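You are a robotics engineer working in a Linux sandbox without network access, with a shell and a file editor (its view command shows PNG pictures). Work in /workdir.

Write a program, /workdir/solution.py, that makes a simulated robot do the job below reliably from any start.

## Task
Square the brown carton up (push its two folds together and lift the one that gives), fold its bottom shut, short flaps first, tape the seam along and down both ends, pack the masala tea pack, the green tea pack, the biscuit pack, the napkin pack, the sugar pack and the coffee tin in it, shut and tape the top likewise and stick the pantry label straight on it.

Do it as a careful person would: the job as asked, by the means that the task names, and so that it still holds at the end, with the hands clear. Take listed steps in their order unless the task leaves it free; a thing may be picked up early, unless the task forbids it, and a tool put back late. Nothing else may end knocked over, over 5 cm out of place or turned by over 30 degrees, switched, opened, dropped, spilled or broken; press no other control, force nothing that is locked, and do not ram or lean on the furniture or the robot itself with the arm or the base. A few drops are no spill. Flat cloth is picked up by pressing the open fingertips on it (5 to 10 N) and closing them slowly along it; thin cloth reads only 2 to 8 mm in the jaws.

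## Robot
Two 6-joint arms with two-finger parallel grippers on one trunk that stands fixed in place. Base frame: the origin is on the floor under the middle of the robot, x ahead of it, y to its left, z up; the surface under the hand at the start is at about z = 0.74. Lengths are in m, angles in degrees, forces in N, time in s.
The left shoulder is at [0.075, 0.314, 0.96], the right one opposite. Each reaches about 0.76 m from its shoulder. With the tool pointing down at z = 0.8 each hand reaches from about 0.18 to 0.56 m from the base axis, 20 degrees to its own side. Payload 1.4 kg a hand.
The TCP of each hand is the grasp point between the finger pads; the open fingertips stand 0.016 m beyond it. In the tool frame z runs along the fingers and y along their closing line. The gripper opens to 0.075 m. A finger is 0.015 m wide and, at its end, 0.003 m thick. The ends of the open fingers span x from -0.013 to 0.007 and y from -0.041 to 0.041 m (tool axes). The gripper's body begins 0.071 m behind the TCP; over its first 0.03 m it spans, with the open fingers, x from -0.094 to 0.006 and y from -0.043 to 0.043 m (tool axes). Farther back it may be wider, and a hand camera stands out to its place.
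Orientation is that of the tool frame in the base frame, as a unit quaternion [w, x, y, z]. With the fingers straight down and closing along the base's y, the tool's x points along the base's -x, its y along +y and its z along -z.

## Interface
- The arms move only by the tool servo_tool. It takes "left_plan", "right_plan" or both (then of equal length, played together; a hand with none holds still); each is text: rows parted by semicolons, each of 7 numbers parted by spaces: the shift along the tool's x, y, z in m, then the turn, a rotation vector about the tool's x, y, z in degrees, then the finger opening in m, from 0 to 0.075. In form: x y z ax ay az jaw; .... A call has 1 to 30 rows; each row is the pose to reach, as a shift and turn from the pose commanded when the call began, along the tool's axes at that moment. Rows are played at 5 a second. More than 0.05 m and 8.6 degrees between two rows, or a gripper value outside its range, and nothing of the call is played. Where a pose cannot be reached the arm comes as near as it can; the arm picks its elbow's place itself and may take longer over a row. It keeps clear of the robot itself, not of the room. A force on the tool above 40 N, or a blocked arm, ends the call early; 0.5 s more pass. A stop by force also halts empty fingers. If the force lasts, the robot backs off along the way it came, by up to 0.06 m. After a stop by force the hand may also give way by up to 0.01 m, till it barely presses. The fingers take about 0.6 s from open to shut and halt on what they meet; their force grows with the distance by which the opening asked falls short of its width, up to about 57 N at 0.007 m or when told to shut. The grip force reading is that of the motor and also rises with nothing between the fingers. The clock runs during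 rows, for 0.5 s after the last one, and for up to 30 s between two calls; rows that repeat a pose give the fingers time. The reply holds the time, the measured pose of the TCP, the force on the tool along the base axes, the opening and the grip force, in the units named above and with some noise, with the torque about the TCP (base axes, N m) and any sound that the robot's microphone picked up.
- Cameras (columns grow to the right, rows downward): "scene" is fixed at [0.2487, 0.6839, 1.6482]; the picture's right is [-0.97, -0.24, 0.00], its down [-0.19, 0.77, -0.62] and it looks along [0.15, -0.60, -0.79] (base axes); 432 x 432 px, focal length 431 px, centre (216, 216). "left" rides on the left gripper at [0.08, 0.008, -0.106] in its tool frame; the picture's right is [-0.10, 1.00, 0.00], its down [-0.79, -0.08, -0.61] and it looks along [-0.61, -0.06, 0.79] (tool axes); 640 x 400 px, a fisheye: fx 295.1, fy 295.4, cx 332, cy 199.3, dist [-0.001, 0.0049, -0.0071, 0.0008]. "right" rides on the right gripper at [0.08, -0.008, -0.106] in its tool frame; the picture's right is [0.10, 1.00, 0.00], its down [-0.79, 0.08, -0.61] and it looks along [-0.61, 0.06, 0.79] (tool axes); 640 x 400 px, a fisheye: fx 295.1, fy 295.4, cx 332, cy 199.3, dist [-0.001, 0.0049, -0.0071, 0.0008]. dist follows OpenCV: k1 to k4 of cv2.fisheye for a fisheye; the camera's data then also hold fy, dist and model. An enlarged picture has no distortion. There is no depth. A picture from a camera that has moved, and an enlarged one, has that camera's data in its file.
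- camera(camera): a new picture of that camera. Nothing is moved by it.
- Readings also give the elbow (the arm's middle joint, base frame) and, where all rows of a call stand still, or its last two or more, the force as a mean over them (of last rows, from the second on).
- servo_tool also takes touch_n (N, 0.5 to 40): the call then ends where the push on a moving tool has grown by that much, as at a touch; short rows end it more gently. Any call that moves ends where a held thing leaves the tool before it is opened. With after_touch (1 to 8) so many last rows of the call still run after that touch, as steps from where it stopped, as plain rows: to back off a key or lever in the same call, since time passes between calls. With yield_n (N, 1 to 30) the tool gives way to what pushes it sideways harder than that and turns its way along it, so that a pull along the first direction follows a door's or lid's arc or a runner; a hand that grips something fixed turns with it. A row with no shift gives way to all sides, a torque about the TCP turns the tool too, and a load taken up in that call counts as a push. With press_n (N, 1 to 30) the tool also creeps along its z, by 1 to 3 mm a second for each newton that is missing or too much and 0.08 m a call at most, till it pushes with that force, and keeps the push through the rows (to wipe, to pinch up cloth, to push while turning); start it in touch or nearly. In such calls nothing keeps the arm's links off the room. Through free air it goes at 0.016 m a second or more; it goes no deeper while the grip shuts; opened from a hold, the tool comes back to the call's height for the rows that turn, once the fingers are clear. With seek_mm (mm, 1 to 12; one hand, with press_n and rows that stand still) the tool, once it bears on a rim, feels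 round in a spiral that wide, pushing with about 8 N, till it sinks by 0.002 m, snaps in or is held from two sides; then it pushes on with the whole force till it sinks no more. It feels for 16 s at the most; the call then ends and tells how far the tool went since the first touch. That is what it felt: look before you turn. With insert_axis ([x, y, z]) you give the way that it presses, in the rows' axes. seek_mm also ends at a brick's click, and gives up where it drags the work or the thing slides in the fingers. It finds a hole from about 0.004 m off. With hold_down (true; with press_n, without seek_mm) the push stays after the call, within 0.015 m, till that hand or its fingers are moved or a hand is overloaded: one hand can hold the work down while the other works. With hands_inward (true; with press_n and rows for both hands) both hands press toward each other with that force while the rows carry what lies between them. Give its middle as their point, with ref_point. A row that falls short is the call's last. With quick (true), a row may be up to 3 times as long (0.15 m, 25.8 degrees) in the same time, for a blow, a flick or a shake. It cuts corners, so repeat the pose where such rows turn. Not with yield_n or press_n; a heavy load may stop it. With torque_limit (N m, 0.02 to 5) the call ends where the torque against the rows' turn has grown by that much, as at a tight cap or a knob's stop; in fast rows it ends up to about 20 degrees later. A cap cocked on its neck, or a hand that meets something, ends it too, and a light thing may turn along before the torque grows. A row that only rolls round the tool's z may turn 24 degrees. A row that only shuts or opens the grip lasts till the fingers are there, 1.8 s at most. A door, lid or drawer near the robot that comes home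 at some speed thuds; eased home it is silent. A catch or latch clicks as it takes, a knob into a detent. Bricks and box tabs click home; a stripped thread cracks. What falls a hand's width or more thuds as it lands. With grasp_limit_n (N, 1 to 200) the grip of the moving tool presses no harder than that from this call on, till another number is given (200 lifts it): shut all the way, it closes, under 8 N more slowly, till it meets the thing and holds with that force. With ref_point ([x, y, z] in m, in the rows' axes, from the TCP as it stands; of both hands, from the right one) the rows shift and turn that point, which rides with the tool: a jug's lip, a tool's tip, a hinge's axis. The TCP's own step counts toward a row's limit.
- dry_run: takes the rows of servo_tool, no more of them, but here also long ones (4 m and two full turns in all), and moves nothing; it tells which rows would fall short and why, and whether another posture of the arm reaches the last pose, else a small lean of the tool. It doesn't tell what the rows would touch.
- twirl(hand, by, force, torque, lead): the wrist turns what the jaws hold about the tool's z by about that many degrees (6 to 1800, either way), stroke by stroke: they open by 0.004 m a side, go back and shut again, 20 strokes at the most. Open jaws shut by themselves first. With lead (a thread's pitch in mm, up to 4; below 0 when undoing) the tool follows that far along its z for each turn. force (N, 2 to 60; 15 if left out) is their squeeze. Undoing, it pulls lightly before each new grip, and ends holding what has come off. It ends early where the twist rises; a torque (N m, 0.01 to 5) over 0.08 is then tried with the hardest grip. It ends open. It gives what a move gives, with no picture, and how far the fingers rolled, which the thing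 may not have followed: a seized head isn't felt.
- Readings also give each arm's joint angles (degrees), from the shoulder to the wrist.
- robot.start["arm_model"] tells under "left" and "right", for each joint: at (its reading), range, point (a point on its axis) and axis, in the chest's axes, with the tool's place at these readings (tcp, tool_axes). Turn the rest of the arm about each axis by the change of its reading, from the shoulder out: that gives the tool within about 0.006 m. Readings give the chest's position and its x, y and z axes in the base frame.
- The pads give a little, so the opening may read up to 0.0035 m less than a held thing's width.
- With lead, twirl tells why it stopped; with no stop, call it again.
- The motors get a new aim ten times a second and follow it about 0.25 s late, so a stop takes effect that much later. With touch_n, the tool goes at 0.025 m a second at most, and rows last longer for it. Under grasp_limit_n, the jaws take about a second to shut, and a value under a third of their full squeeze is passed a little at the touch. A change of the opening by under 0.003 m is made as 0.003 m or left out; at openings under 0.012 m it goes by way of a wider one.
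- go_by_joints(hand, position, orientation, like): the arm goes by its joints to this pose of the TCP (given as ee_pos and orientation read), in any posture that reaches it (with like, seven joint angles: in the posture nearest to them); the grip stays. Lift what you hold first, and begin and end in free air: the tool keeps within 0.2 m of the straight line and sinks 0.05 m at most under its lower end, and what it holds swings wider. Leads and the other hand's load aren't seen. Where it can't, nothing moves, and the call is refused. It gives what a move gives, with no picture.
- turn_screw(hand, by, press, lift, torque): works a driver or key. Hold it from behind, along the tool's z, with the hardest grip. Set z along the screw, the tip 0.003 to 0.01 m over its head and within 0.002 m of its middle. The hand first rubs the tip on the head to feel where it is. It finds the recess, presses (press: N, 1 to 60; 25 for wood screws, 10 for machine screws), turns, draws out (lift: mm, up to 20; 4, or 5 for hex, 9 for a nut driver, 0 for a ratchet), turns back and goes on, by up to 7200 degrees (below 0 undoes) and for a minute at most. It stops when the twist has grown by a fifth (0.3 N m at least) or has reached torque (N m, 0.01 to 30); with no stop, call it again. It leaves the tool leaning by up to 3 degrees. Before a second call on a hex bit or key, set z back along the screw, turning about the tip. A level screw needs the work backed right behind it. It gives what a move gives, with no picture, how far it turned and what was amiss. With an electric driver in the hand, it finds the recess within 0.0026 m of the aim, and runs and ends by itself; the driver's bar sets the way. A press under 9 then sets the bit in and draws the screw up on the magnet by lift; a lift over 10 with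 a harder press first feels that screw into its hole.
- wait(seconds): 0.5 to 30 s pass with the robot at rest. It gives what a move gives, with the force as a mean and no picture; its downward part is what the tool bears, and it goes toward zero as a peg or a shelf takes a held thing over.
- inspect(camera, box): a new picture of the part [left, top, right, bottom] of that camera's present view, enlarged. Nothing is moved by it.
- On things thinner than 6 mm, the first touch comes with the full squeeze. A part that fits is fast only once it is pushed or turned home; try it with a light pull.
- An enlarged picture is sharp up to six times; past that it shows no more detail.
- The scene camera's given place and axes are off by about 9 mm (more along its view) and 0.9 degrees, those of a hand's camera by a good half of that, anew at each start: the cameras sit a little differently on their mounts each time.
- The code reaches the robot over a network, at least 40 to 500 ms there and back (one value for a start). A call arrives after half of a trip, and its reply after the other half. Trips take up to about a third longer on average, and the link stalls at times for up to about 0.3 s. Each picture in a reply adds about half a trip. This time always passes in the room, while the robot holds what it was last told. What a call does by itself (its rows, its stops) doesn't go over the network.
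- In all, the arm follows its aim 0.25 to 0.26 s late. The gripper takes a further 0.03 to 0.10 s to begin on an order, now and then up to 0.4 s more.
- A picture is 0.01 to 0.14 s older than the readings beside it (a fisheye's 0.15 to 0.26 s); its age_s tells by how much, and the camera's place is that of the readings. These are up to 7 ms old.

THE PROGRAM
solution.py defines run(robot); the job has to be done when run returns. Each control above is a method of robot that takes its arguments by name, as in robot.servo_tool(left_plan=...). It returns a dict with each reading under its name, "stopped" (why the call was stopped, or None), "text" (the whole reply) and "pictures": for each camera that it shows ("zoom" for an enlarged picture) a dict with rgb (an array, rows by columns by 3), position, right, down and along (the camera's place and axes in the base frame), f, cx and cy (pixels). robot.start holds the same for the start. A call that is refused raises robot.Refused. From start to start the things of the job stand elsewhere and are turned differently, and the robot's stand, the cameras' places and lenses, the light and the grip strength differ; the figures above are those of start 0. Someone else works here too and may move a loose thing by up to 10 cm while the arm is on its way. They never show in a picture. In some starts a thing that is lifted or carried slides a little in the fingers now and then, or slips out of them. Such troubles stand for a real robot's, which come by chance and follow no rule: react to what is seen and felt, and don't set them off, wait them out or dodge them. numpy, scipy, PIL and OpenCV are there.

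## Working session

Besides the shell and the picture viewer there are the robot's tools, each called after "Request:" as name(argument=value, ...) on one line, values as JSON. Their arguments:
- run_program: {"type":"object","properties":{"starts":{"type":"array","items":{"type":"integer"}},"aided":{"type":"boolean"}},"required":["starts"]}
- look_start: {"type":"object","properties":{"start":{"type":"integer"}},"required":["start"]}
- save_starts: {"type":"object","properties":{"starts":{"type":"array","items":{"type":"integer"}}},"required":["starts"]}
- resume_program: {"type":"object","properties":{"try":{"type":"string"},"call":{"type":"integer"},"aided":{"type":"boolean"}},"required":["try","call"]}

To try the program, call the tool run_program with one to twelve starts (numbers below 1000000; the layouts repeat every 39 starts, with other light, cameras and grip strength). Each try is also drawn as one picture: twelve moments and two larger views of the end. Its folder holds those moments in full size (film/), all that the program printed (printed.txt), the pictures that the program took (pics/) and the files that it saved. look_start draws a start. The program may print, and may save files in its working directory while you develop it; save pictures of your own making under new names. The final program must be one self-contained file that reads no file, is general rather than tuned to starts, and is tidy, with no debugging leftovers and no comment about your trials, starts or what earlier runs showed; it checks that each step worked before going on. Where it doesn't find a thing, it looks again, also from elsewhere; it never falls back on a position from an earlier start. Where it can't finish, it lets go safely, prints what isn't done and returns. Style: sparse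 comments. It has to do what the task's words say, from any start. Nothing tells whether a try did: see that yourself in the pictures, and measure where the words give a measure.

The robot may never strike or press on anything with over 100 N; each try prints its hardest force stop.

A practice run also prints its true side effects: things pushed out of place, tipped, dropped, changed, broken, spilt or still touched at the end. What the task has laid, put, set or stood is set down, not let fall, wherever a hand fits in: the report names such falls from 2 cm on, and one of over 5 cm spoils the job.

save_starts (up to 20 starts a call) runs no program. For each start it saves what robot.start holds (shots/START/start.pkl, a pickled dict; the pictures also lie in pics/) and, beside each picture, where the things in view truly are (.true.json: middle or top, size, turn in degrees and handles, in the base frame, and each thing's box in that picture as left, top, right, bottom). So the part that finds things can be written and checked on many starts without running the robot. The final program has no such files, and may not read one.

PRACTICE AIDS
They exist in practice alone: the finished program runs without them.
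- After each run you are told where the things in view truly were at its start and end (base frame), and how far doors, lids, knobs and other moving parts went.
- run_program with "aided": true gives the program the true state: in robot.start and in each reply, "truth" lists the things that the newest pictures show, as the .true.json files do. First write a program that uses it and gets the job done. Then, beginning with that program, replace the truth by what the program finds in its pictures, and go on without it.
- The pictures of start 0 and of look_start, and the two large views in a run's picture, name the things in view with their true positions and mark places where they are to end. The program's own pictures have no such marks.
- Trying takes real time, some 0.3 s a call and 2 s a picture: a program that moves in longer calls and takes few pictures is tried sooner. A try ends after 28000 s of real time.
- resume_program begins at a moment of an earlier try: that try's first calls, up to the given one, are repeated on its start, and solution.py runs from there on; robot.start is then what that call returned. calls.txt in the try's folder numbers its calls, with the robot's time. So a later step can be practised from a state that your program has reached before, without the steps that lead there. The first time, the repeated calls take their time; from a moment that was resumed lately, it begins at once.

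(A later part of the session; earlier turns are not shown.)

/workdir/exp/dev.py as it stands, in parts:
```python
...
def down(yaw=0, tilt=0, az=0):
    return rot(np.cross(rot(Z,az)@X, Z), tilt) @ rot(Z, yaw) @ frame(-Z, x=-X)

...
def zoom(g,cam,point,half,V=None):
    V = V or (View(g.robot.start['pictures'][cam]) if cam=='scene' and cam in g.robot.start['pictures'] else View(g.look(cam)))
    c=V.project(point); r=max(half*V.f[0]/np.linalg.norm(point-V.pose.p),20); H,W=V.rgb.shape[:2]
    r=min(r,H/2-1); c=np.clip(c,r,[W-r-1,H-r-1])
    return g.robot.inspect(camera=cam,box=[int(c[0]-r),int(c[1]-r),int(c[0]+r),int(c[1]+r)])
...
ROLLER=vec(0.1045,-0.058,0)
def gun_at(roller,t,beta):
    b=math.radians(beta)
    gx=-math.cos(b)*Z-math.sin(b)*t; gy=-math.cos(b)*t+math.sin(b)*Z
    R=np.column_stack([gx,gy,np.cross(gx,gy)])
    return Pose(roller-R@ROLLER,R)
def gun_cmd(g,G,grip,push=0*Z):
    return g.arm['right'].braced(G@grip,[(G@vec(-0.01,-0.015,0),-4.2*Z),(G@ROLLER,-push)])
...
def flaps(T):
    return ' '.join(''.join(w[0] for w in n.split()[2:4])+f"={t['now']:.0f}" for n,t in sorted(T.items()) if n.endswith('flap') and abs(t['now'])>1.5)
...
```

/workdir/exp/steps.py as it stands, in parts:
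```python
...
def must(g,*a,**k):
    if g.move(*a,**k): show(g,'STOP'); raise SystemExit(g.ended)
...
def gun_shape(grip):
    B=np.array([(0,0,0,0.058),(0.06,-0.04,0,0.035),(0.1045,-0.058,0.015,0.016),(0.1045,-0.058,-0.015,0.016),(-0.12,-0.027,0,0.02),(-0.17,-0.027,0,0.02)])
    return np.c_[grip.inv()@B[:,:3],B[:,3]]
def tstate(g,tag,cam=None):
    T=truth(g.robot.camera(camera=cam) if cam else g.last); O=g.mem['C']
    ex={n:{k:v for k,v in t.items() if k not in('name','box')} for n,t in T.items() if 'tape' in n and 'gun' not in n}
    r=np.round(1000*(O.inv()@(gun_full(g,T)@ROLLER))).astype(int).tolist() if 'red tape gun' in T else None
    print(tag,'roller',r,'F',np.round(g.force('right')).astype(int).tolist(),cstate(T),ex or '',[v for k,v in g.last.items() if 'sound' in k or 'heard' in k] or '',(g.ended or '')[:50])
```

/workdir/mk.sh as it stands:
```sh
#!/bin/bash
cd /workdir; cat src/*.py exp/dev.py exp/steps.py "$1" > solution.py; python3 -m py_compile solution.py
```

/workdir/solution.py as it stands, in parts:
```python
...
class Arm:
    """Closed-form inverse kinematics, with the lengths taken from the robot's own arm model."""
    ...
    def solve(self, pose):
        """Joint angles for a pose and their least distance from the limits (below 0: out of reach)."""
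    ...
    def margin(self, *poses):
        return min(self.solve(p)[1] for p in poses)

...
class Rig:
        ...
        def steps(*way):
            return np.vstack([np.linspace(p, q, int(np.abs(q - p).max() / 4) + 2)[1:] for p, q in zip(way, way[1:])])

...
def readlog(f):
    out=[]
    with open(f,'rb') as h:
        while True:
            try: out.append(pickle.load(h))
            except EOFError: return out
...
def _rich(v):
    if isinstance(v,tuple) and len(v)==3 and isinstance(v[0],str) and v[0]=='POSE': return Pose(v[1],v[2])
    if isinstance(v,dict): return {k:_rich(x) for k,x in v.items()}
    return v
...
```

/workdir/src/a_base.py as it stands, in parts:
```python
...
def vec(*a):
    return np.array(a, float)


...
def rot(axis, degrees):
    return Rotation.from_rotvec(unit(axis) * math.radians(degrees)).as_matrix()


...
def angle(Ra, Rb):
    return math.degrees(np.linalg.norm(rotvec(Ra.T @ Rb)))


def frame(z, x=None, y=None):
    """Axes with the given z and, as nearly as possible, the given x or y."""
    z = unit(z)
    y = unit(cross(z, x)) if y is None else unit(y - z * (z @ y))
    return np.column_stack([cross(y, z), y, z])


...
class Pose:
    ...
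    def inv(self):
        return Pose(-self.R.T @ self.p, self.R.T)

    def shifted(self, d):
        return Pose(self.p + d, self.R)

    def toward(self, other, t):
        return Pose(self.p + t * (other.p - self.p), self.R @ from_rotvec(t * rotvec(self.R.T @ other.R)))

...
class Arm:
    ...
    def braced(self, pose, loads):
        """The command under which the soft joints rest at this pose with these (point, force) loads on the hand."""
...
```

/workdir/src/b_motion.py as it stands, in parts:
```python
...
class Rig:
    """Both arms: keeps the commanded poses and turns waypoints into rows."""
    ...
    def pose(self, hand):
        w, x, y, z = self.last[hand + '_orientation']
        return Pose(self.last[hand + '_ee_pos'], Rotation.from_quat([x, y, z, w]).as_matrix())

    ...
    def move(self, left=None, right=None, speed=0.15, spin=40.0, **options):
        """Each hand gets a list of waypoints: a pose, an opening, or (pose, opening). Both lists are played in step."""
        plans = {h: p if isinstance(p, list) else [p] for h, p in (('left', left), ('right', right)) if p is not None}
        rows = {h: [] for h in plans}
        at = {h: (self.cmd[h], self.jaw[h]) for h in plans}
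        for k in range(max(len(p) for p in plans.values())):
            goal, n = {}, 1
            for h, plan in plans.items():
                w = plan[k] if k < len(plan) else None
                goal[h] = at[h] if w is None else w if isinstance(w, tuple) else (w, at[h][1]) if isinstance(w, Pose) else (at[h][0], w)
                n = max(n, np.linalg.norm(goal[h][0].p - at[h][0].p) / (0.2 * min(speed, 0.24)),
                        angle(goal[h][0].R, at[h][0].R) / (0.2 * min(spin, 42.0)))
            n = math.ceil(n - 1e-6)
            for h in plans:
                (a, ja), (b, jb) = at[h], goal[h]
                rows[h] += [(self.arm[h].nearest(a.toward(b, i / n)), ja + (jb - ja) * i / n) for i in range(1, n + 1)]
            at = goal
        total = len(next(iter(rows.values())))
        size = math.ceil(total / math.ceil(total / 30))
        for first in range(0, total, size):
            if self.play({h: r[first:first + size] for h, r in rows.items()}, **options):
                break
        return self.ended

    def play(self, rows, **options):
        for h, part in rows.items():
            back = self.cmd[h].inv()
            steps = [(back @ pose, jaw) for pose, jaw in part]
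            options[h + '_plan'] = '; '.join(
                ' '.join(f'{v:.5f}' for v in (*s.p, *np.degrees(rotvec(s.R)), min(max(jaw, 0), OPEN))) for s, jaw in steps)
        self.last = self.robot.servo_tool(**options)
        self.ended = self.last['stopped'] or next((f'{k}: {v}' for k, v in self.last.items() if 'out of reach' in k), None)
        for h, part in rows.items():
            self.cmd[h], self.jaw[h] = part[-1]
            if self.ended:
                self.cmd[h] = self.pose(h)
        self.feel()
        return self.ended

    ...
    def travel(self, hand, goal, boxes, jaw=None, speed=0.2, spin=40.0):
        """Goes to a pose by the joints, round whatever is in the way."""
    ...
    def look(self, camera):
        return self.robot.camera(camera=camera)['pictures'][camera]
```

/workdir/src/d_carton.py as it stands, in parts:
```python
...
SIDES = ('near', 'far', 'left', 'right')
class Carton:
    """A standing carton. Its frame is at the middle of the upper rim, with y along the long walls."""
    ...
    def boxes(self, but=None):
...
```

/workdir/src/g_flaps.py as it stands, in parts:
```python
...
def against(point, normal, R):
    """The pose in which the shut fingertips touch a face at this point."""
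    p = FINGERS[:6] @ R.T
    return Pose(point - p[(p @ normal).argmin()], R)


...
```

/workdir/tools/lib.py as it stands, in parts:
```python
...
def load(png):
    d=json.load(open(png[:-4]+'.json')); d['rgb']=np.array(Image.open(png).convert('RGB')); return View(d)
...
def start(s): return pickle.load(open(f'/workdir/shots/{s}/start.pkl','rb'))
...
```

Request:
resume_program(try="058_start26", call=158, aided=true)

```text
start 26: the program ran to its end; ended at 359 s after 9 calls; force stops 0; side effects: st carton back bottom is still touched; st carton front bottom is still touched; st gun is still touched; picture: runs/060_start26/film.png
truly, at the start (base frame, m): brown carton middle [0.424, -0.087, 0.742], turned -91.0 degrees; masala tea pack middle [0.293, 0.08, 0.76], turned 8.0 degrees; brown carton inside top [0.38, -0.086, 0.828], turned -91.0 degrees; green tea pack middle [0.352, 0.306, 0.76], turned 34.0 degrees; biscuit pack middle [0.395, 0.134, 0.755], turned -73.0 degrees; napkin pack middle [0.507, 0.179, 0.753], turned -116.0 degrees; sugar pack middle [0.606, -0.123, 0.757], turned -158.0 degrees; coffee tin middle [0.288, 0.172, 0.76], turned 135.0 degrees; pantry label middle [0.734, -0.294, 0.815], turned -113.0 degrees; brown carton right bottom flap middle [0.33, -0.295, 0.745], turned to -0.0 degrees (shut 90.0, open 0.0); brown carton back bottom flap middle [0.327, -0.255, 0.752], turned to 0.0 degrees (shut 90.0, open 0.0); fuse carrier middle [0.293, 0.7, 0.765], turned 180.0 degrees; parts board middle [0.293, 0.7, 0.757], turned -90.0 degrees; brown carton back wall middle [0.421, -0.257, 0.752], turned to 178.0 degrees (shut 90.0, open 0.0); red tape gun middle [0.51, -0.56, 0.769], turned 0.0 degrees; cover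 plate middle [0.453, 0.695, 0.753], turned -90.0 degrees
truly, at the end (base frame, m): brown carton middle [0.275, -0.047, 0.876], turned -99.0 degrees; masala tea pack middle [0.256, 0.11, 0.76], turned 14.0 degrees; brown carton inside top [0.361, -0.06, 0.921], turned -99.0 degrees; green tea pack middle [0.352, 0.306, 0.76], turned 34.0 degrees; biscuit pack middle [0.339, 0.148, 0.755], turned -127.0 degrees; napkin pack middle [0.507, 0.179, 0.753], turned -116.0 degrees; sugar pack middle [0.606, -0.123, 0.757], turned -158.0 degrees; coffee tin middle [0.288, 0.172, 0.76], turned 135.0 degrees; pantry label middle [0.734, -0.294, 0.815], turned -113.0 degrees; brown carton left bottom flap middle [0.374, 0.024, 0.92], turned to 93.7 degrees (shut 90.0, open 0.0); brown carton left wall middle [0.381, 0.066, 0.876], turned to 90.4 degrees (shut 90.0, open 0.0); red tape gun middle [0.304, -0.374, 1.0], turned 77.0 degrees; brown carton front bottom flap middle [0.318, -0.053, 0.927], turned to 90.3 degrees (shut 90.0, open 0.0); brown carton back bottom flap middle [0.405, -0.065, 0.927], turned to 90.3 degrees (shut 90.0, open 0.0); brown carton back wall middle [0.447, -0.072, 0.876], turned to 89.6 degrees (shut 90.0, open 0.0); brown carton left top flap middle [0.381, 0.066, 0.786], turned to -0.1 degrees (shut 90.0, open 0.0)
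truly, parts that move: brown carton right bottom flap turns from 90 (shut) to 0 (open) degrees: -0 at the start, -0 to -0 on the way, -0 at the end; brown carton back bottom flap turns from 90 (shut) to 0 (open) degrees: 0 at the start, 0 to 90.3 on the way, 90.3 at the end; brown carton back wall turns from 90 (shut) to 0 (open) degrees: 178 at the start, 89.6 to 178 on the way, 89.6 at the end; brown carton left bottom flap turns from 90 (shut) to 0 (open) degrees: 93.7 at the start, 93.7 to 93.7 on the way, 93.7 at the end; brown carton left wall turns from 90 (shut) to 0 (open) degrees: 90.4 at the start, 90.4 to 90.4 on the way, 90.4 at the end; brown carton front bottom flap turns from 90 (shut) to 0 (open) degrees: 90.3 at the start, 90.3 to 90.3 on the way, 90.3 at the end; brown carton left top flap turns from 90 (shut) to 0 (open) degrees: -0.1 at the start, -0.1 to -0.1 on the way, -0.1 at the end
near roller [5, -192, -63] F [0, -1, -2] M [0.361, -0.059, 0.876] rv [7, 90, -7] th 90 bb=90 fb=90 lb=94   
 t=349.6 r at [0.313, -0.413, 0.949] off [2, -8, -14] [-1.5, 2.2, -2.3] F [0, -1, -2] w 0.0218 q [-59, -14, 154, -9, 24, 18] 
press roller [-6, -142, -57] F [0, -3, -3] M [0.361, -0.059, 0.876] rv [7, 90, -7] th 90 bb=90 fb=90 lb=94   
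 t=352.8 r at [0.316, -0.364, 0.951] off [10, -30, -12] [-9.3, -0.9, -6.2] F [0, -3, -3] w 0.0218 q [-51, -23, 163, -19, 28, 30] 
up roller [-7, -141, -9] F [0, -4, -6] M [0.361, -0.059, 0.876] rv [7, 90, -7] th 90 bb=90 fb=90 lb=94  ['rip, rip'] 
off roller [0, -177, 28] F [0, 3, -6] M [0.361, -0.059, 0.876] rv [7, 90, -7] th 90 bb=90 fb=90 lb=94   
 turn about the tool's z of: [100.0, -150.0]
chest position: [0.0001, 0.0001, 0.9599]
chest axes: [[1.0, 0.0, 0.0001], [0.0, 1.0, 0.0001], [-0.0001, -0.0001, 1.0]]
stops so far: 2, the hardest at 40 N
```

```bash
cd /workdir; ls runs/060_start26/pics | tail -8; python3 - <<'EOF'
import cv2,glob,numpy as np
f=sorted(glob.glob('/workdir/runs/060_start26/pics/*zoom.png'))[-2:]
cv2.imwrite('/tmp/m.png',np.hstack([cv2.resize(cv2.imread(x),(600,600)) for x in f]))
EOF
```

```text
210_scene.json
210_scene.png
211_zoom.json
211_zoom.png
213_scene.json
213_scene.png
214_zoom.json
214_zoom.png
```

View /tmp/m.png

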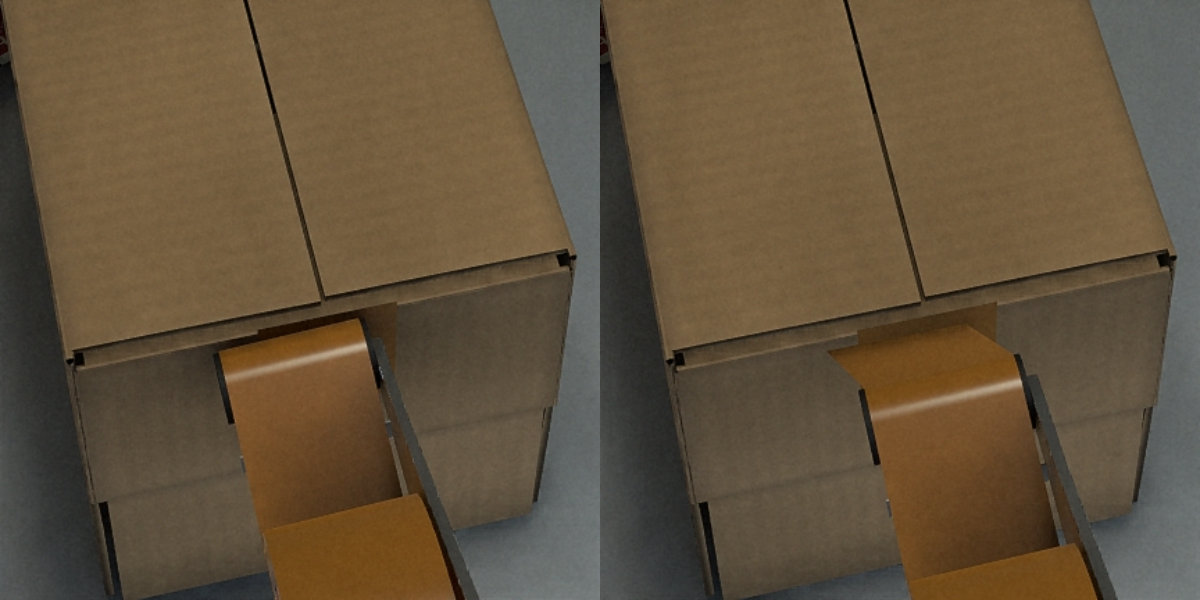

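```bash
cd /workdir
cat > exp/e27.py <<'EOF'
def run(robot):
    g = Rig(robot); O=g.mem['C']; grip=g.mem['grip']; t=O.R[:,1]; g.load['right']=gun_shape(grip)
    C=Carton(O,0,dict.fromkeys(SIDES,90))
    def at(s,h,b,F=0,n=Z,x=0): return gun_cmd(g,gun_at(O@vec(x,s,h),t,b),grip,-F*n)
    W=-0.1405; H=0.015
    g.travel('right',at(W-0.04,-0.05,-55),C.boxes()); tstate(g,'near','scene')
    must(g,right=[at(W,-0.05,-55),at(W,-0.05,-55,7,-t)],speed=0.04); tstate(g,'press')
    must(g,right=[at(W,0.025,-55,7,-t)],speed=0.04); tstate(g,'up')
    must(g,right=[at(W+0.005,0.04,-45),at(-0.115,0.04,-25)],speed=0.04); tstate(g,'over'); g.look('left')
    must(g,right=[at(-0.115,H,-25,8)],speed=0.04); tstate(g,'down')
    must(g,right=[at(-0.02,H,-20,8)],speed=0.04); tstate(g,'mid'); zoom(g,'scene',O@vec(0,-0.08,0),0.13); g.look('left')
    L=g.pose('left'); must(g,left=[L.shifted(0.02*Z),L.shifted(vec(0,0.05,0.08))],speed=0.05); tstate(g,'let go','scene')
    g.travel('left',Pose([0.29,0.42,1.0],rot(Y,-15)@down()),C.boxes())
    must(g,right=[at(0.05,H,-20,8)],speed=0.04); tstate(g,'3/4')
    must(g,right=[at(0.12,H,-20,8)],speed=0.04); tstate(g,'end'); zoom(g,'scene',O@vec(0,0,0),0.18)
    must(g,right=g.cmd['right'])
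EOF
./mk.sh exp/e27.py
```

```text
(no output)
```

Request:
resume_program(try="058_start26", call=158, aided=true)

```text
start 26: the program ran to its end; ended at 383 s after 19 calls; force stops 0; side effects: st gun is still touched; picture: runs/061_start26/film.png
truly, at the start (base frame, m): brown carton middle [0.424, -0.087, 0.742], turned -91.0 degrees; masala tea pack middle [0.293, 0.08, 0.76], turned 8.0 degrees; brown carton inside top [0.38, -0.086, 0.828], turned -91.0 degrees; green tea pack middle [0.352, 0.306, 0.76], turned 34.0 degrees; biscuit pack middle [0.395, 0.134, 0.755], turned -73.0 degrees; napkin pack middle [0.507, 0.179, 0.753], turned -116.0 degrees; sugar pack middle [0.606, -0.123, 0.757], turned -158.0 degrees; coffee tin middle [0.288, 0.172, 0.76], turned 135.0 degrees; pantry label middle [0.734, -0.294, 0.815], turned -113.0 degrees; brown carton right bottom flap middle [0.33, -0.295, 0.745], turned to -0.0 degrees (shut 90.0, open 0.0); brown carton back bottom flap middle [0.327, -0.255, 0.752], turned to 0.0 degrees (shut 90.0, open 0.0); fuse carrier middle [0.293, 0.7, 0.765], turned 180.0 degrees; parts board middle [0.293, 0.7, 0.757], turned -90.0 degrees; brown carton back wall middle [0.421, -0.257, 0.752], turned to 178.0 degrees (shut 90.0, open 0.0); red tape gun middle [0.51, -0.56, 0.769], turned 0.0 degrees; cover plate middle [0.453, 0.695, 0.753], turned -90.0 degrees
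truly, at the end (base frame, m): brown carton middle [0.321, 0.145, 0.876], turned -109.0 degrees; masala tea pack middle [0.256, 0.117, 0.76], turned 24.0 degrees; brown carton inside top [0.404, 0.117, 0.921], turned -109.0 degrees; biscuit pack middle [0.41, 0.302, 0.755], turned -142.0 degrees; napkin pack middle [0.537, 0.253, 0.753], turned -114.0 degrees; sugar pack middle [0.606, -0.123, 0.757], turned -158.0 degrees; coffee tin middle [0.286, 0.18, 0.76], turned 130.0 degrees; pantry label middle [0.734, -0.294, 0.815], turned -113.0 degrees; red tape gun middle [0.326, -0.071, 0.991], turned 123.0 degrees; brown carton right bottom flap middle [0.377, 0.038, 0.923], turned to 90.1 degrees (shut 90.0, open 0.0); brown carton right wall middle [0.363, -0.003, 0.876], turned to 89.8 degrees (shut 90.0, open 0.0); brown carton front bottom flap middle [0.362, 0.131, 0.927], turned to 90.2 degrees (shut 90.0, open 0.0); brown carton back bottom flap middle [0.445, 0.103, 0.927], turned to 90.2 degrees (shut 90.0, open 0.0); brown carton right top flap middle [0.363, -0.003, 0.787], turned to 0.3 degrees (shut 90.0, open 0.0); brown carton back wall middle [0.486, 0.089, 0.876], turned to 90.2 degrees (shut 90.0, open 0.0); brown carton left wall middle [0.445, 0.237, 0.876], turned to 89.8 degrees (shut 90.0, open 0.0)
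truly, parts that move: brown carton right bottom flap turns from 90 (shut) to 0 (open) degrees: -0 at the start, -0 to 90.5 on the way, 90.1 at the end; brown carton back bottom flap turns from 90 (shut) to 0 (open) degrees: 0 at the start, 0 to 90.3 on the way, 90.2 at the end; brown carton back wall turns from 90 (shut) to 0 (open) degrees: 178 at the start, 89.6 to 178 on the way, 90.2 at the end; brown carton left bottom flap turns from 90 (shut) to 0 (open) degrees: 93.7 at the start, 93.6 to 93.7 on the way, 93.6 at the end; brown carton left wall turns from 90 (shut) to 0 (open) degrees: 90.4 at the start, 89.8 to 90.4 on the way, 89.8 at the end; brown carton front bottom flap turns from 90 (shut) to 0 (open) degrees: 90.3 at the start, 90.2 to 90.3 on the way, 90.2 at the end; brown carton left top flap turns from 90 (shut) to 0 (open) degrees: -0.1 at the start, -0.1 to -0.1 on the way, -0.1 at the end; brown carton right wall turns from 90 (shut) to 0 (open) degrees: 89.8 at the start, 89.8 to 89.8 on the way, 89.8 at the end
near roller [5, -192, -63] F [0, -1, -2] M [0.361, -0.059, 0.876] rv [7, 90, -7] th 90 bb=90 fb=90 lb=94   
press roller [-4, -142, -58] F [1, -4, -2] M [0.361, -0.059, 0.876] rv [7, 90, -7] th 90 bb=90 fb=90 lb=94   
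up roller [-27, -114, 32] F [0, 0, -6] M [0.361, -0.059, 0.876] rv [7, 90, -7] th 90 bb=90 fb=90 lb=94  ['rip'] 
over roller [6, -119, 42] F [-1, -1, -6] M [0.361, -0.059, 0.876] rv [7, 90, -7] th 90 bb=90 fb=90 lb=94   
down roller [-41, -148, -46] F [-1, -1, -6] M [0.361, -0.059, 0.876] rv [7, 90, -7] th 90 bb=90 fb=90 lb=94  ['rip, snap'] 
mid roller [-55, -142, -79] F [0, -7, -8] M [0.361, -0.059, 0.875] rv [7, 90, -7] th 90 bb=90 fb=90 lb=94 rb=90   
let go roller [-54, -101, -71] F [-1, -2, -5] M [0.364, -0.02, 0.875] rv [10, 90, -11] th 90 bb=90 fb=90 lb=94 rb=90   
3/4 roller [-49, -27, -68] F [-1, -3, -6] M [0.383, 0.05, 0.875] rv [12, 89, -13] th 90 bb=90 fb=90 lb=94 rb=90   
end roller [-46, 46, -69] F [-1, -2, -4] M [0.404, 0.117, 0.876] rv [15, 89, -15] th 90 bb=90 fb=90 rb=90
```

```bash
cd /workdir; python3 - <<'EOF'
import cv2,glob,numpy as np
f=sorted(glob.glob('/workdir/runs/061_start26/pics/*zoom.png'))[-2:]
cv2.imwrite('/tmp/m.png',np.hstack([cv2.resize(cv2.imread(x),(600,600)) for x in f]))
EOF
```

```text
(no output)
```

View /tmp/m.png

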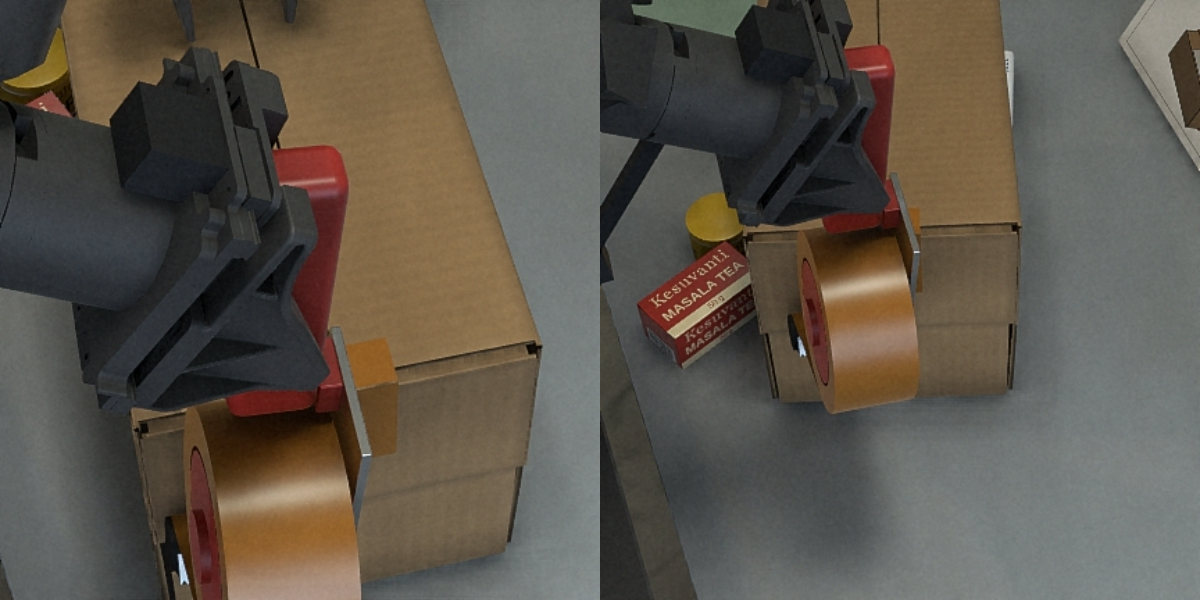

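```bash
cd /workdir
cat >> exp/steps.py <<'EOF'
class Taper:
    def __init__(s,g):
        s.g=g; s.O=g.mem['C']; s.grip=g.mem['grip']; s.t=s.O.R[:,1]; s.fix=g.mem.get('fix',0*Z); g.load['right']=gun_shape(s.grip)
    def at(s,y,h,b,F=0,n=Z,x=0): return gun_cmd(s.g,gun_at(s.O@(vec(x,y,h)+s.fix),s.t,b),s.grip,-F*n)
    def roller(s): return s.O.inv()@(s.g.pose('right')@s.grip.inv()@ROLLER)
    def go(s,tag,*way,speed=0.04,free=(1,1,1),cam=None):
        must(s.g,right=[s.at(*w) for w in way],speed=speed)
        e=vec(0,*way[-1][:2])-s.roller(); s.fix=s.fix+0.6*e*np.array(free); s.g.mem['fix']=s.fix
        tstate(s.g,f'{tag} read {np.round(1000*s.roller()).astype(int).tolist()}',cam)
EOF
cat > exp/e28.py <<'EOF'
def run(robot):
    g = Rig(robot); A=Taper(g); O=A.O; t=A.t
    C=Carton(O,0,dict.fromkeys(SIDES,90))
    W=-0.1405; H=0.015
    g.travel('right',A.at(W-0.04,-0.05,-55),C.boxes()); tstate(g,'near','scene')
    A.go('n2',(W-0.015,-0.05,-55)); A.go('touch',(W,-0.05,-55,1,-t),free=(1,0,1))
    A.go('press',(W,-0.05,-55,7,-t),free=(1,0,1))
    A.go('up',(W,-0.005,-55,7,-t),free=(1,0,1))
    A.go('over',(W,-0.005,-55,0,-t),(W,0.025,-50),(-0.10,0.028,-25))
    A.go('touch',(-0.10,H,-20,1),free=(1,1,0)); A.go('down',(-0.10,H,-20,8),free=(1,1,0))
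    A.go('mid',(-0.03,H,-15,8),free=(1,1,0)); zoom(g,'scene',O@vec(0,-0.08,0),0.13)
    L=g.pose('left'); must(g,left=[L.shifted(0.01*Z)],speed=0.05)
    R=O.R@rot(Y,-25)@rot(X,-45)@frame(-Z,x=Y)
    def hold(z,F): p=O@vec(-0.065,0.10,z); return g.arm['left'].braced(against(p,Z,R),[(p,F*Z)]),0.0
    must(g,left=[hold(0.02,0),hold(0.003,1),hold(0.003,10)],speed=0.06); tstate(g,'rehold','scene')
    A.go('3/4',(0.04,H,-10,8),free=(1,1,0))
    A.go('end',(0.115,H,-5,8),free=(1,1,0)); zoom(g,'scene',O@vec(0,0,0),0.18); g.look('left')
    must(g,right=g.cmd['right'])
EOF
./mk.sh exp/e28.py
```

```text
(no output)
```

Request:
resume_program(try="058_start26", call=158, aided=true)

```text
start 26: the program ran to its end; ended at 384 s after 21 calls; force stops 0; side effects: st carton front bottom is still touched; st gun is still touched; picture: runs/062_start26/film.png
truly, at the start (base frame, m): brown carton middle [0.424, -0.087, 0.742], turned -91.0 degrees; masala tea pack middle [0.293, 0.08, 0.76], turned 8.0 degrees; brown carton inside top [0.38, -0.086, 0.828], turned -91.0 degrees; green tea pack middle [0.352, 0.306, 0.76], turned 34.0 degrees; biscuit pack middle [0.395, 0.134, 0.755], turned -73.0 degrees; napkin pack middle [0.507, 0.179, 0.753], turned -116.0 degrees; sugar pack middle [0.606, -0.123, 0.757], turned -158.0 degrees; coffee tin middle [0.288, 0.172, 0.76], turned 135.0 degrees; pantry label middle [0.734, -0.294, 0.815], turned -113.0 degrees; brown carton right bottom flap middle [0.33, -0.295, 0.745], turned to -0.0 degrees (shut 90.0, open 0.0); brown carton back bottom flap middle [0.327, -0.255, 0.752], turned to 0.0 degrees (shut 90.0, open 0.0); fuse carrier middle [0.293, 0.7, 0.765], turned 180.0 degrees; parts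 board middle [0.293, 0.7, 0.757], turned -90.0 degrees; brown carton back wall middle [0.421, -0.257, 0.752], turned to 178.0 degrees (shut 90.0, open 0.0); red tape gun middle [0.51, -0.56, 0.769], turned 0.0 degrees; cover plate middle [0.453, 0.695, 0.753], turned -90.0 degrees
truly, at the end (base frame, m): brown carton middle [0.274, -0.046, 0.876], turned -99.0 degrees; masala tea pack middle [0.256, 0.11, 0.76], turned 14.0 degrees; brown carton inside top [0.36, -0.06, 0.921], turned -99.0 degrees; green tea pack middle [0.352, 0.306, 0.76], turned 34.0 degrees; biscuit pack middle [0.339, 0.148, 0.755], turned -127.0 degrees; napkin pack middle [0.507, 0.179, 0.753], turned -116.0 degrees; sugar pack middle [0.606, -0.123, 0.757], turned -158.0 degrees; coffee tin middle [0.288, 0.172, 0.76], turned 135.0 degrees; pantry label middle [0.734, -0.294, 0.815], turned -113.0 degrees; red tape gun middle [0.355, 0.016, 1.055], turned 77.0 degrees; brown carton left bottom flap middle [0.373, 0.024, 0.92], turned to 93.6 degrees (shut 90.0, open 0.0); brown carton left wall middle [0.38, 0.066, 0.876], turned to 90.4 degrees (shut 90.0, open 0.0); brown carton front bottom flap middle [0.317, -0.053, 0.927], turned to 90.3 degrees (shut 90.0, open 0.0); brown carton back bottom flap middle [0.404, -0.065, 0.927], turned to 90.2 degrees (shut 90.0, open 0.0); brown carton left top flap middle [0.38, 0.066, 0.786], turned to -0.1 degrees (shut 90.0, open 0.0); brown carton front top flap middle [0.275, -0.047, 0.783], turned to 0.7 degrees (shut 90.0, open 0.0)
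truly, parts that move: brown carton right bottom flap turns from 90 (shut) to 0 (open) degrees: -0 at the start, -0 to 90.7 on the way, 90.7 at the end; brown carton back bottom flap turns from 90 (shut) to 0 (open) degrees: 0 at the start, 0 to 90.3 on the way, 90.2 at the end; brown carton back wall turns from 90 (shut) to 0 (open) degrees: 178 at the start, 89.6 to 178 on the way, 89.6 at the end; brown carton left bottom flap turns from 90 (shut) to 0 (open) degrees: 93.7 at the start, 93.6 to 93.7 on the way, 93.6 at the end; brown carton left wall turns from 90 (shut) to 0 (open) degrees: 90.4 at the start, 90.4 to 90.4 on the way, 90.4 at the end; brown carton front bottom flap turns from 90 (shut) to 0 (open) degrees: 90.3 at the start, 90.3 to 90.3 on the way, 90.3 at the end; brown carton left top flap turns from 90 (shut) to 0 (open) degrees: -0.1 at the start, -0.1 to -0.1 on the way, -0.1 at the end; brown carton front top flap turns from 90 (shut) to 0 (open) degrees: 0.1 at the start, 0.1 to 0.7 on the way, 0.7 at the end
near roller [5, -192, -63] F [0, -1, -2] M [0.361, -0.059, 0.876] rv [7, 90, -7] th 90 bb=90 fb=90 lb=94   
n2 read [1, -157, -51] roller [2, -164, -60] F [0, -2, -2] M [0.361, -0.059, 0.876] rv [7, 90, -7] th 90 bb=90 fb=90 lb=94   
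touch read [-4, -136, -48] roller [-3, -142, -56] F [0, 1, -4] M [0.361, -0.059, 0.876] rv [7, 90, -7] th 90 bb=90 fb=90 lb=94   
press read [-3, -133, -45] roller [-3, -141, -57] F [-4, -5, -4] M [0.361, -0.059, 0.876] rv [7, 90, -7] th 90 bb=90 fb=90 lb=94   
up read [-4, -133, -9] roller [-4, -141, -21] F [0, -3, -7] M [0.361, -0.059, 0.876] rv [7, 90, -7] th 90 bb=90 fb=90 lb=94  ['rip'] 
over read [5, -98, 23] roller [12, -100, 29] F [-1, -1, -8] M [0.361, -0.059, 0.876] rv [7, 90, -7] th 90 bb=90 fb=90 lb=94   
touch read [0, -102, 9] roller [7, -101, 16] F [-1, -2, -5] M [0.361, -0.059, 0.876] rv [7, 90, -7] th 90 bb=90 fb=90 lb=94   
down read [-3, -106, 3] roller [6, -101, 16] F [0, -1, 4] M [0.361, -0.059, 0.876] rv [7, 90, -7] th 90 bb=90 fb=90 lb=94  ['rip'] 
mid read [5, -39, 7] roller [7, -27, 15] F [1, 0, 4] M [0.361, -0.059, 0.876] rv [7, 90, -7] th 90 bb=90 fb=90 lb=94  ['rip, rip'] 
rehold roller [7, -27, 15] F [1, -1, 3] M [0.361, -0.059, 0.876] rv [7, 90, -7] th 90 bb=90 fb=90 lb=94   
3/4 read [5, 36, 10] roller [2, 52, 15] F [0, -4, 1] M [0.361, -0.059, 0.876] rv [7, 90, -7] th 90 bb=90 fb=90 lb=94  ['rip, rip'] 
end read [-6, 121, -4] roller [-14, 140, -5] F [-1, -4, -4] M [0.36, -0.059, 0.876] rv [7, 90, -7] th 90 bb=90 fb=90 lb=94  ['rip, rip, snap']
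```

```bash
cd /workdir; python3 - <<'EOF'
import cv2,glob,numpy as np
f=sorted(glob.glob('/workdir/runs/062_start26/pics/*zoom.png'))[-2:]
l=sorted(glob.glob('/workdir/runs/062_start26/pics/*left.png'))[-1]
cv2.imwrite('/tmp/m.png',np.hstack([cv2.resize(cv2.imread(x),(500,500)) for x in f]+[cv2.resize(cv2.imread(l),(800,500))]))
EOF
```

```text
(no output)
```

View /tmp/m.png

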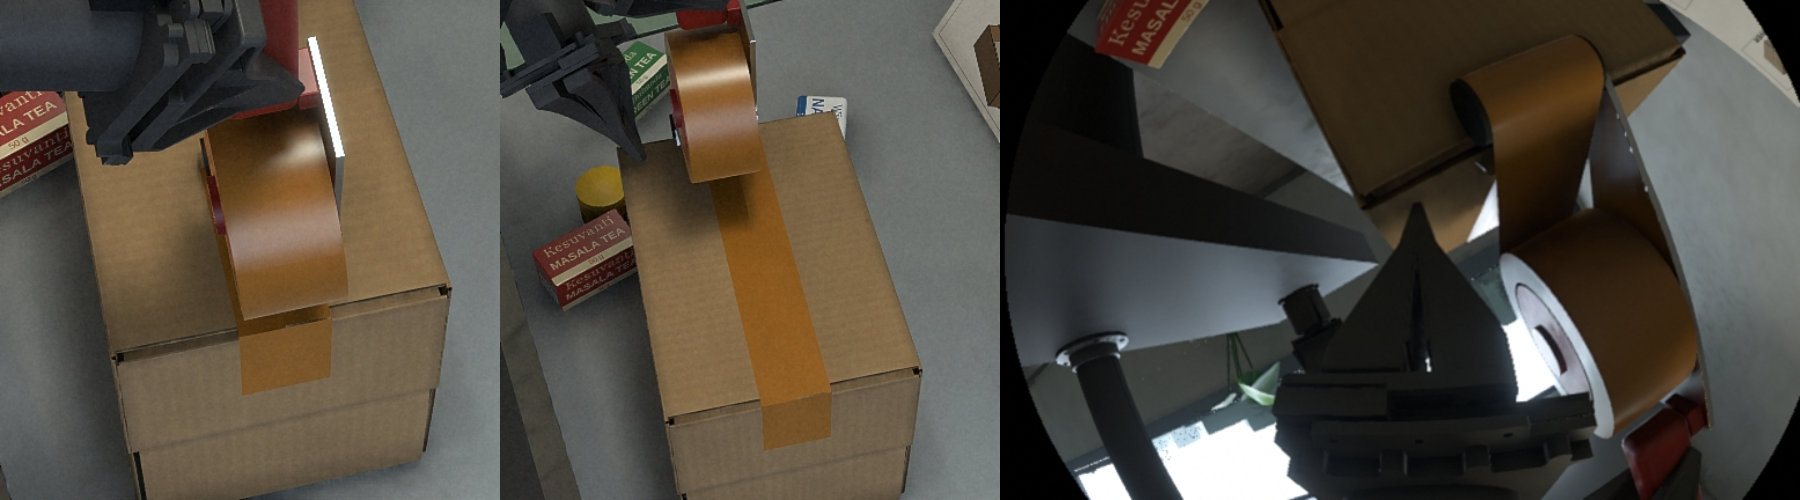

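```bash
cd /workdir
tail -12 runs/062_start26/calls.txt | cut -c1-100
cat > /tmp/t.py <<'EOF'
import sys; sys.path.insert(0,'/workdir/tools')
from lib import *
exec(open('/workdir/solution.py').read().split('def run(')[0])
e=readlog('/workdir/runs/062_start26/log.pkl')[-1]; m=_rich(e[4]); grip=m['grip']; print(grip, m['C'])
s=start(26); arm=Arm(s['arm_model']['right'],np.array(s['chest position']))
for x,y,yaw in ((.361,-.06,-8.5),(.361,-.06,0),(.361,-.06,15),(.40,-.06,0),(.40,-.12,0),(.36,-.12,0),(.36,-.18,0),(.42,-.18,0),(.40,-.12,15),(.45,-.12,0),(.45,-.06,0)):
    O=Pose([x,y,.926],rot(Z,yaw)); t=O.R[:,1]
    print(x,y,yaw,'start',[round(arm.margin(gun_at(O@vec(0,-.15,-.05),t,b)@grip)) for b in (-60,-50)],'far',[round(arm.margin(gun_at(O@vec(0,.145,-.045),t,b)@grip)) for b in (0,20,40,50,60)],'above',[round(arm.margin(gun_at(O@vec(0,.15,.03),t,b)@grip)) for b in (0,20,40)], np.round(arm.solve(gun_at(O@vec(0,.145,-.045),t,45)@grip)[0]))
print(arm.lo,arm.hi)
EOF
python3 /tmp/t.py
```

```text
168 369.1 s servo_tool
169 369.3 s camera
170 369.6 s inspect
171 371.9 s servo_tool
172 375.4 s servo_tool
173 375.6 s camera
174 378.9 s servo_tool
175 382.2 s servo_tool
176 382.4 s camera
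177 382.8 s inspect
178 383.1 s camera
179 384.1 s servo_tool
[-0.0794, -0.0205, -0.0029] x[0.89, 0.01, 0.45] z[0.45, 0.0, -0.89] [0.3608, -0.0596, 0.9258] x[0.99, -0.15, 0.0] z[0.0, 0.0, 1.0]
0.361 -0.06 -8.5 start [13, 17] far [30, -52, -180, -242, -299] above [10, -113, -235] [ 69.  70.  14. 117. 160.  63.]
0.361 -0.06 0 start [22, 27] far [35, -7, -121, -179, -235] above [28, -66, -176] [ 73.  69.  14. 106. 161.  50.]
0.361 -0.06 15 start [19, 25] far [45, 31, -16, -58, -103] above [45, 8, -69] [ 80.  65.  14.  86. 161.  25.]
0.4 -0.06 0 start [26, 31] far [38, -12, -121, -178, -235] above [32, -70, -176] [ 69.  68.  14.  96. 162.  39.]
0.4 -0.12 0 start [20, 26] far [42, 29, -45, -93, -143] above [42, -12, -99] [ 67.  66.  14.  91. 161.  32.]
0.36 -0.12 0 start [16, 22] far [38, 26, -45, -96, -146] above [37, -7, -99] [ 71.  66.  14. 103. 162.  44.]
0.36 -0.18 0 start [13, 18] far [43, 28, 10, -19, -63] above [42, 20, -31] [ 69.  57.  27.  92. 162.  37.]
0.42 -0.18 0 start [17, 23] far [49, 33, 20, -16, -54] above [49, 29, -32] [ 63.  57.  27.  74. 160.  18.]
0.4 -0.12 15 start [16, 22] far [54, 36, 22, 17, -7] above [52, 36, 0] [ 74.  42.  56.  52. 159.   9.]
0.45 -0.12 0 start [25, 31] far [47, 31, -52, -94, -137] above [44, -25, -105] [ 63.  67.  14.  78. 160.  19.]
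0.45 -0.06 0 start [32, 39] far [42, -25, -127, -179, -233] above [16, -82, -181] [ 65.  69.  14.  83. 161.  26.]
[-148.  -88.    2.  -88.    2. -118.] [173. 118. 175.  88. 178. 118.]
```

```bash
cd /workdir; cat > exp/e29.py <<'EOF'
def run(robot):
    g = Rig(robot); A=Taper(g); O=A.O; t=A.t
    W=-0.1405; H=0.015; g.look('scene')
    A.go('pre',(0.08,H,-8,8),free=(1,1,0))
    A.go('unload',(0.09,H,-5,0),(0.11,H+0.01,0),(0.185,H+0.01,0)); g.look('left')
    for h in (0.0,-0.015,-0.03,-0.045,-0.06):
        A.go(f'dive {h}',(0.185,h,-3),speed=0.03)
        if 'snap' in g.last['text']: break
    g.look('left')
    A.go('away',(0.22,h,0),(0.22,0.06,0),(0.0,0.06,-20),speed=0.08); g.look('left'); zoom(g,'scene',O@vec(0,0.1,0),0.12)
    must(g,right=g.cmd['right'])
EOF
./mk.sh exp/e29.py
```

```text
(no output)
```

Request:
resume_program(try="062_start26", call=174, aided=true)

```text
start 26: the program crashed; ended at 382 s after 3 calls; force stops 0; side effects: st carton front bottom is still touched; st gun is still touched; picture: runs/063_start26/film.png
truly, at the start (base frame, m): brown carton middle [0.424, -0.087, 0.742], turned -91.0 degrees; masala tea pack middle [0.293, 0.08, 0.76], turned 8.0 degrees; brown carton inside top [0.38, -0.086, 0.828], turned -91.0 degrees; green tea pack middle [0.352, 0.306, 0.76], turned 34.0 degrees; biscuit pack middle [0.395, 0.134, 0.755], turned -73.0 degrees; napkin pack middle [0.507, 0.179, 0.753], turned -116.0 degrees; sugar pack middle [0.606, -0.123, 0.757], turned -158.0 degrees; coffee tin middle [0.288, 0.172, 0.76], turned 135.0 degrees; pantry label middle [0.734, -0.294, 0.815], turned -113.0 degrees; brown carton right bottom flap middle [0.33, -0.295, 0.745], turned to -0.0 degrees (shut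 90.0, open 0.0); brown carton back bottom flap middle [0.327, -0.255, 0.752], turned to 0.0 degrees (shut 90.0, open 0.0); fuse carrier middle [0.293, 0.7, 0.765], turned 180.0 degrees; parts board middle [0.293, 0.7, 0.757], turned -90.0 degrees; brown carton back wall middle [0.421, -0.257, 0.752], turned to 178.0 degrees (shut 90.0, open 0.0); red tape gun middle [0.51, -0.56, 0.769], turned 0.0 degrees; cover plate middle [0.453, 0.695, 0.753], turned -90.0 degrees
truly, at the end (base frame, m): brown carton middle [0.275, -0.047, 0.876], turned -99.0 degrees; masala tea pack middle [0.256, 0.11, 0.76], turned 14.0 degrees; brown carton inside top [0.361, -0.06, 0.921], turned -99.0 degrees; green tea pack middle [0.352, 0.306, 0.76], turned 34.0 degrees; biscuit pack middle [0.339, 0.148, 0.755], turned -127.0 degrees; napkin pack middle [0.507, 0.179, 0.753], turned -116.0 degrees; sugar pack middle [0.606, -0.123, 0.757], turned -158.0 degrees; coffee tin middle [0.288, 0.172, 0.76], turned 135.0 degrees; pantry label middle [0.734, -0.294, 0.815], turned -113.0 degrees; red tape gun middle [0.357, -0.038, 1.071], turned 62.0 degrees; brown carton left bottom flap middle [0.374, 0.024, 0.92], turned to 93.6 degrees (shut 90.0, open 0.0); brown carton left wall middle [0.381, 0.066, 0.876], turned to 90.4 degrees (shut 90.0, open 0.0); brown carton front bottom flap middle [0.318, -0.053, 0.927], turned to 90.3 degrees (shut 90.0, open 0.0); brown carton back bottom flap middle [0.404, -0.065, 0.927], turned to 90.2 degrees (shut 90.0, open 0.0); brown carton left top flap middle [0.381, 0.066, 0.786], turned to -0.1 degrees (shut 90.0, open 0.0); brown carton front top flap middle [0.275, -0.047, 0.783], turned to 0.1 degrees (shut 90.0, open 0.0)
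truly, parts that move: brown carton right bottom flap turns from 90 (shut) to 0 (open) degrees: -0 at the start, -0 to 90.7 on the way, 90.7 at the end; brown carton back bottom flap turns from 90 (shut) to 0 (open) degrees: 0 at the start, 0 to 90.3 on the way, 90.2 at the end; brown carton back wall turns from 90 (shut) to 0 (open) degrees: 178 at the start, 89.6 to 178 on the way, 89.6 at the end; brown carton left bottom flap turns from 90 (shut) to 0 (open) degrees: 93.7 at the start, 93.6 to 93.7 on the way, 93.6 at the end; brown carton left wall turns from 90 (shut) to 0 (open) degrees: 90.4 at the start, 90.4 to 90.4 on the way, 90.4 at the end; brown carton front bottom flap turns from 90 (shut) to 0 (open) degrees: 90.3 at the start, 90.3 to 90.3 on the way, 90.3 at the end; brown carton left top flap turns from 90 (shut) to 0 (open) degrees: -0.1 at the start, -0.1 to -0.1 on the way, -0.1 at the end; brown carton front top flap turns from 90 (shut) to 0 (open) degrees: 0.1 at the start, 0.1 to 0.1 on the way, 0.1 at the end
pre read [7, 78, 12] roller [2, 95, 15] F [1, -3, 2] M [0.361, -0.059, 0.876] rv [7, 90, -7] th 90 bb=90 fb=90 lb=94  ['rip'] 
Traceback (most recent call last):
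  File "solution.py", line 803, in run
    A.go('unload',(0.09,H,-5,0),(0.11,H+0.01,0),(0.185,H+0.01,0)); g.look('left')
    ~~~~^^^^^^^^^^^^^^^^^^^^^^^^^^^^^^^^^^^^^^^^^^^^^^^^^^^^^^^^^
  File "solution.py", line 796, in go
    must(s.g,right=[s.at(*w) for w in way],speed=speed)
    ~~~~^^^^^^^^^^^^^^^^^^^^^^^^^^^^^^^^^^^^^^^^^^^^^^^
  File "solution.py", line 733, in must
    if g.move(*a,**k): show(g,'STOP'); raise SystemExit(g.ended)
       ~~~~~~^^^^^^^^
  File "solution.py", line 256, in move
    if self.play({h: r[first:first + size] for h, r in rows.items()}, **options):
       ~~~~~~~~~^^^^^^^^^^^^^^^^^^^^^^^^^^^^^^^^^^^^^^^^^^^^^^^^^^^^^^^^^^^^^^^^
  File "solution.py", line 632, in play
    r=super().play(*a,**k)
  File "solution.py", line 266, in play
    self.last = self.robot.servo_tool(**options)
                ~~~~~~~~~~~~~~~~~~~~~^^^^^^^^^^^
Refused: row 19 steps farther than a row can; nothing moved
```

```bash
cd /workdir; python3 - <<'EOF'
s=open('src/b_motion.py').read()
old=s[s.index("        total = len(next(iter(rows.values())))"):s.index("    def play(")]
new='''        rows = self.smoothed(rows)
        total = len(next(iter(rows.values())))
        size = math.ceil(total / math.ceil(total / 30))
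        for first in range(0, total, size):
            if self.play({h: r[first:first + size] for h, r in rows.items()}, **options):
                break
        return self.ended

    def smoothed(self, rows):
        """Splits the steps that have grown too long where a pose was out of reach."""
        out = {h: [(self.cmd[h], None)] for h in rows}
        for step in zip(*rows.values()):
            ends = {h: (out[h][-1][0], *row) for h, row in zip(rows, step)}
            n = math.ceil(max(max(np.linalg.norm(b.p - a.p) / 0.049, angle(a.R, b.R) / 8.5, 0.1) for a, b, _ in ends.values()))
            for h, (a, b, jaw) in ends.items():
                out[h] += [(a.toward(b, i / n), jaw) for i in range(1, n + 1)]
        return {h: r[1:] for h, r in out.items()}

'''
open('src/b_motion.py','w').write(s.replace(old,new))
EOF
sed -i "s/(0.09,H,-5,0),(0.11,H+0.01,0),(0.185,H+0.01,0)/(0.09,H,-8,0),(0.11,H+0.01,-10),(0.17,H+0.005,-12)/; s/(0.185,h,-3)/(0.17,h,-5)/; s/(0.22,h,0),(0.22,0.06,0),(0.0,0.06,-20)/(0.19,h,-5),(0.19,0.05,-20),(0.0,0.06,-20)/" exp/e29.py; ./mk.sh exp/e29.py
```

```text
(no output)
```

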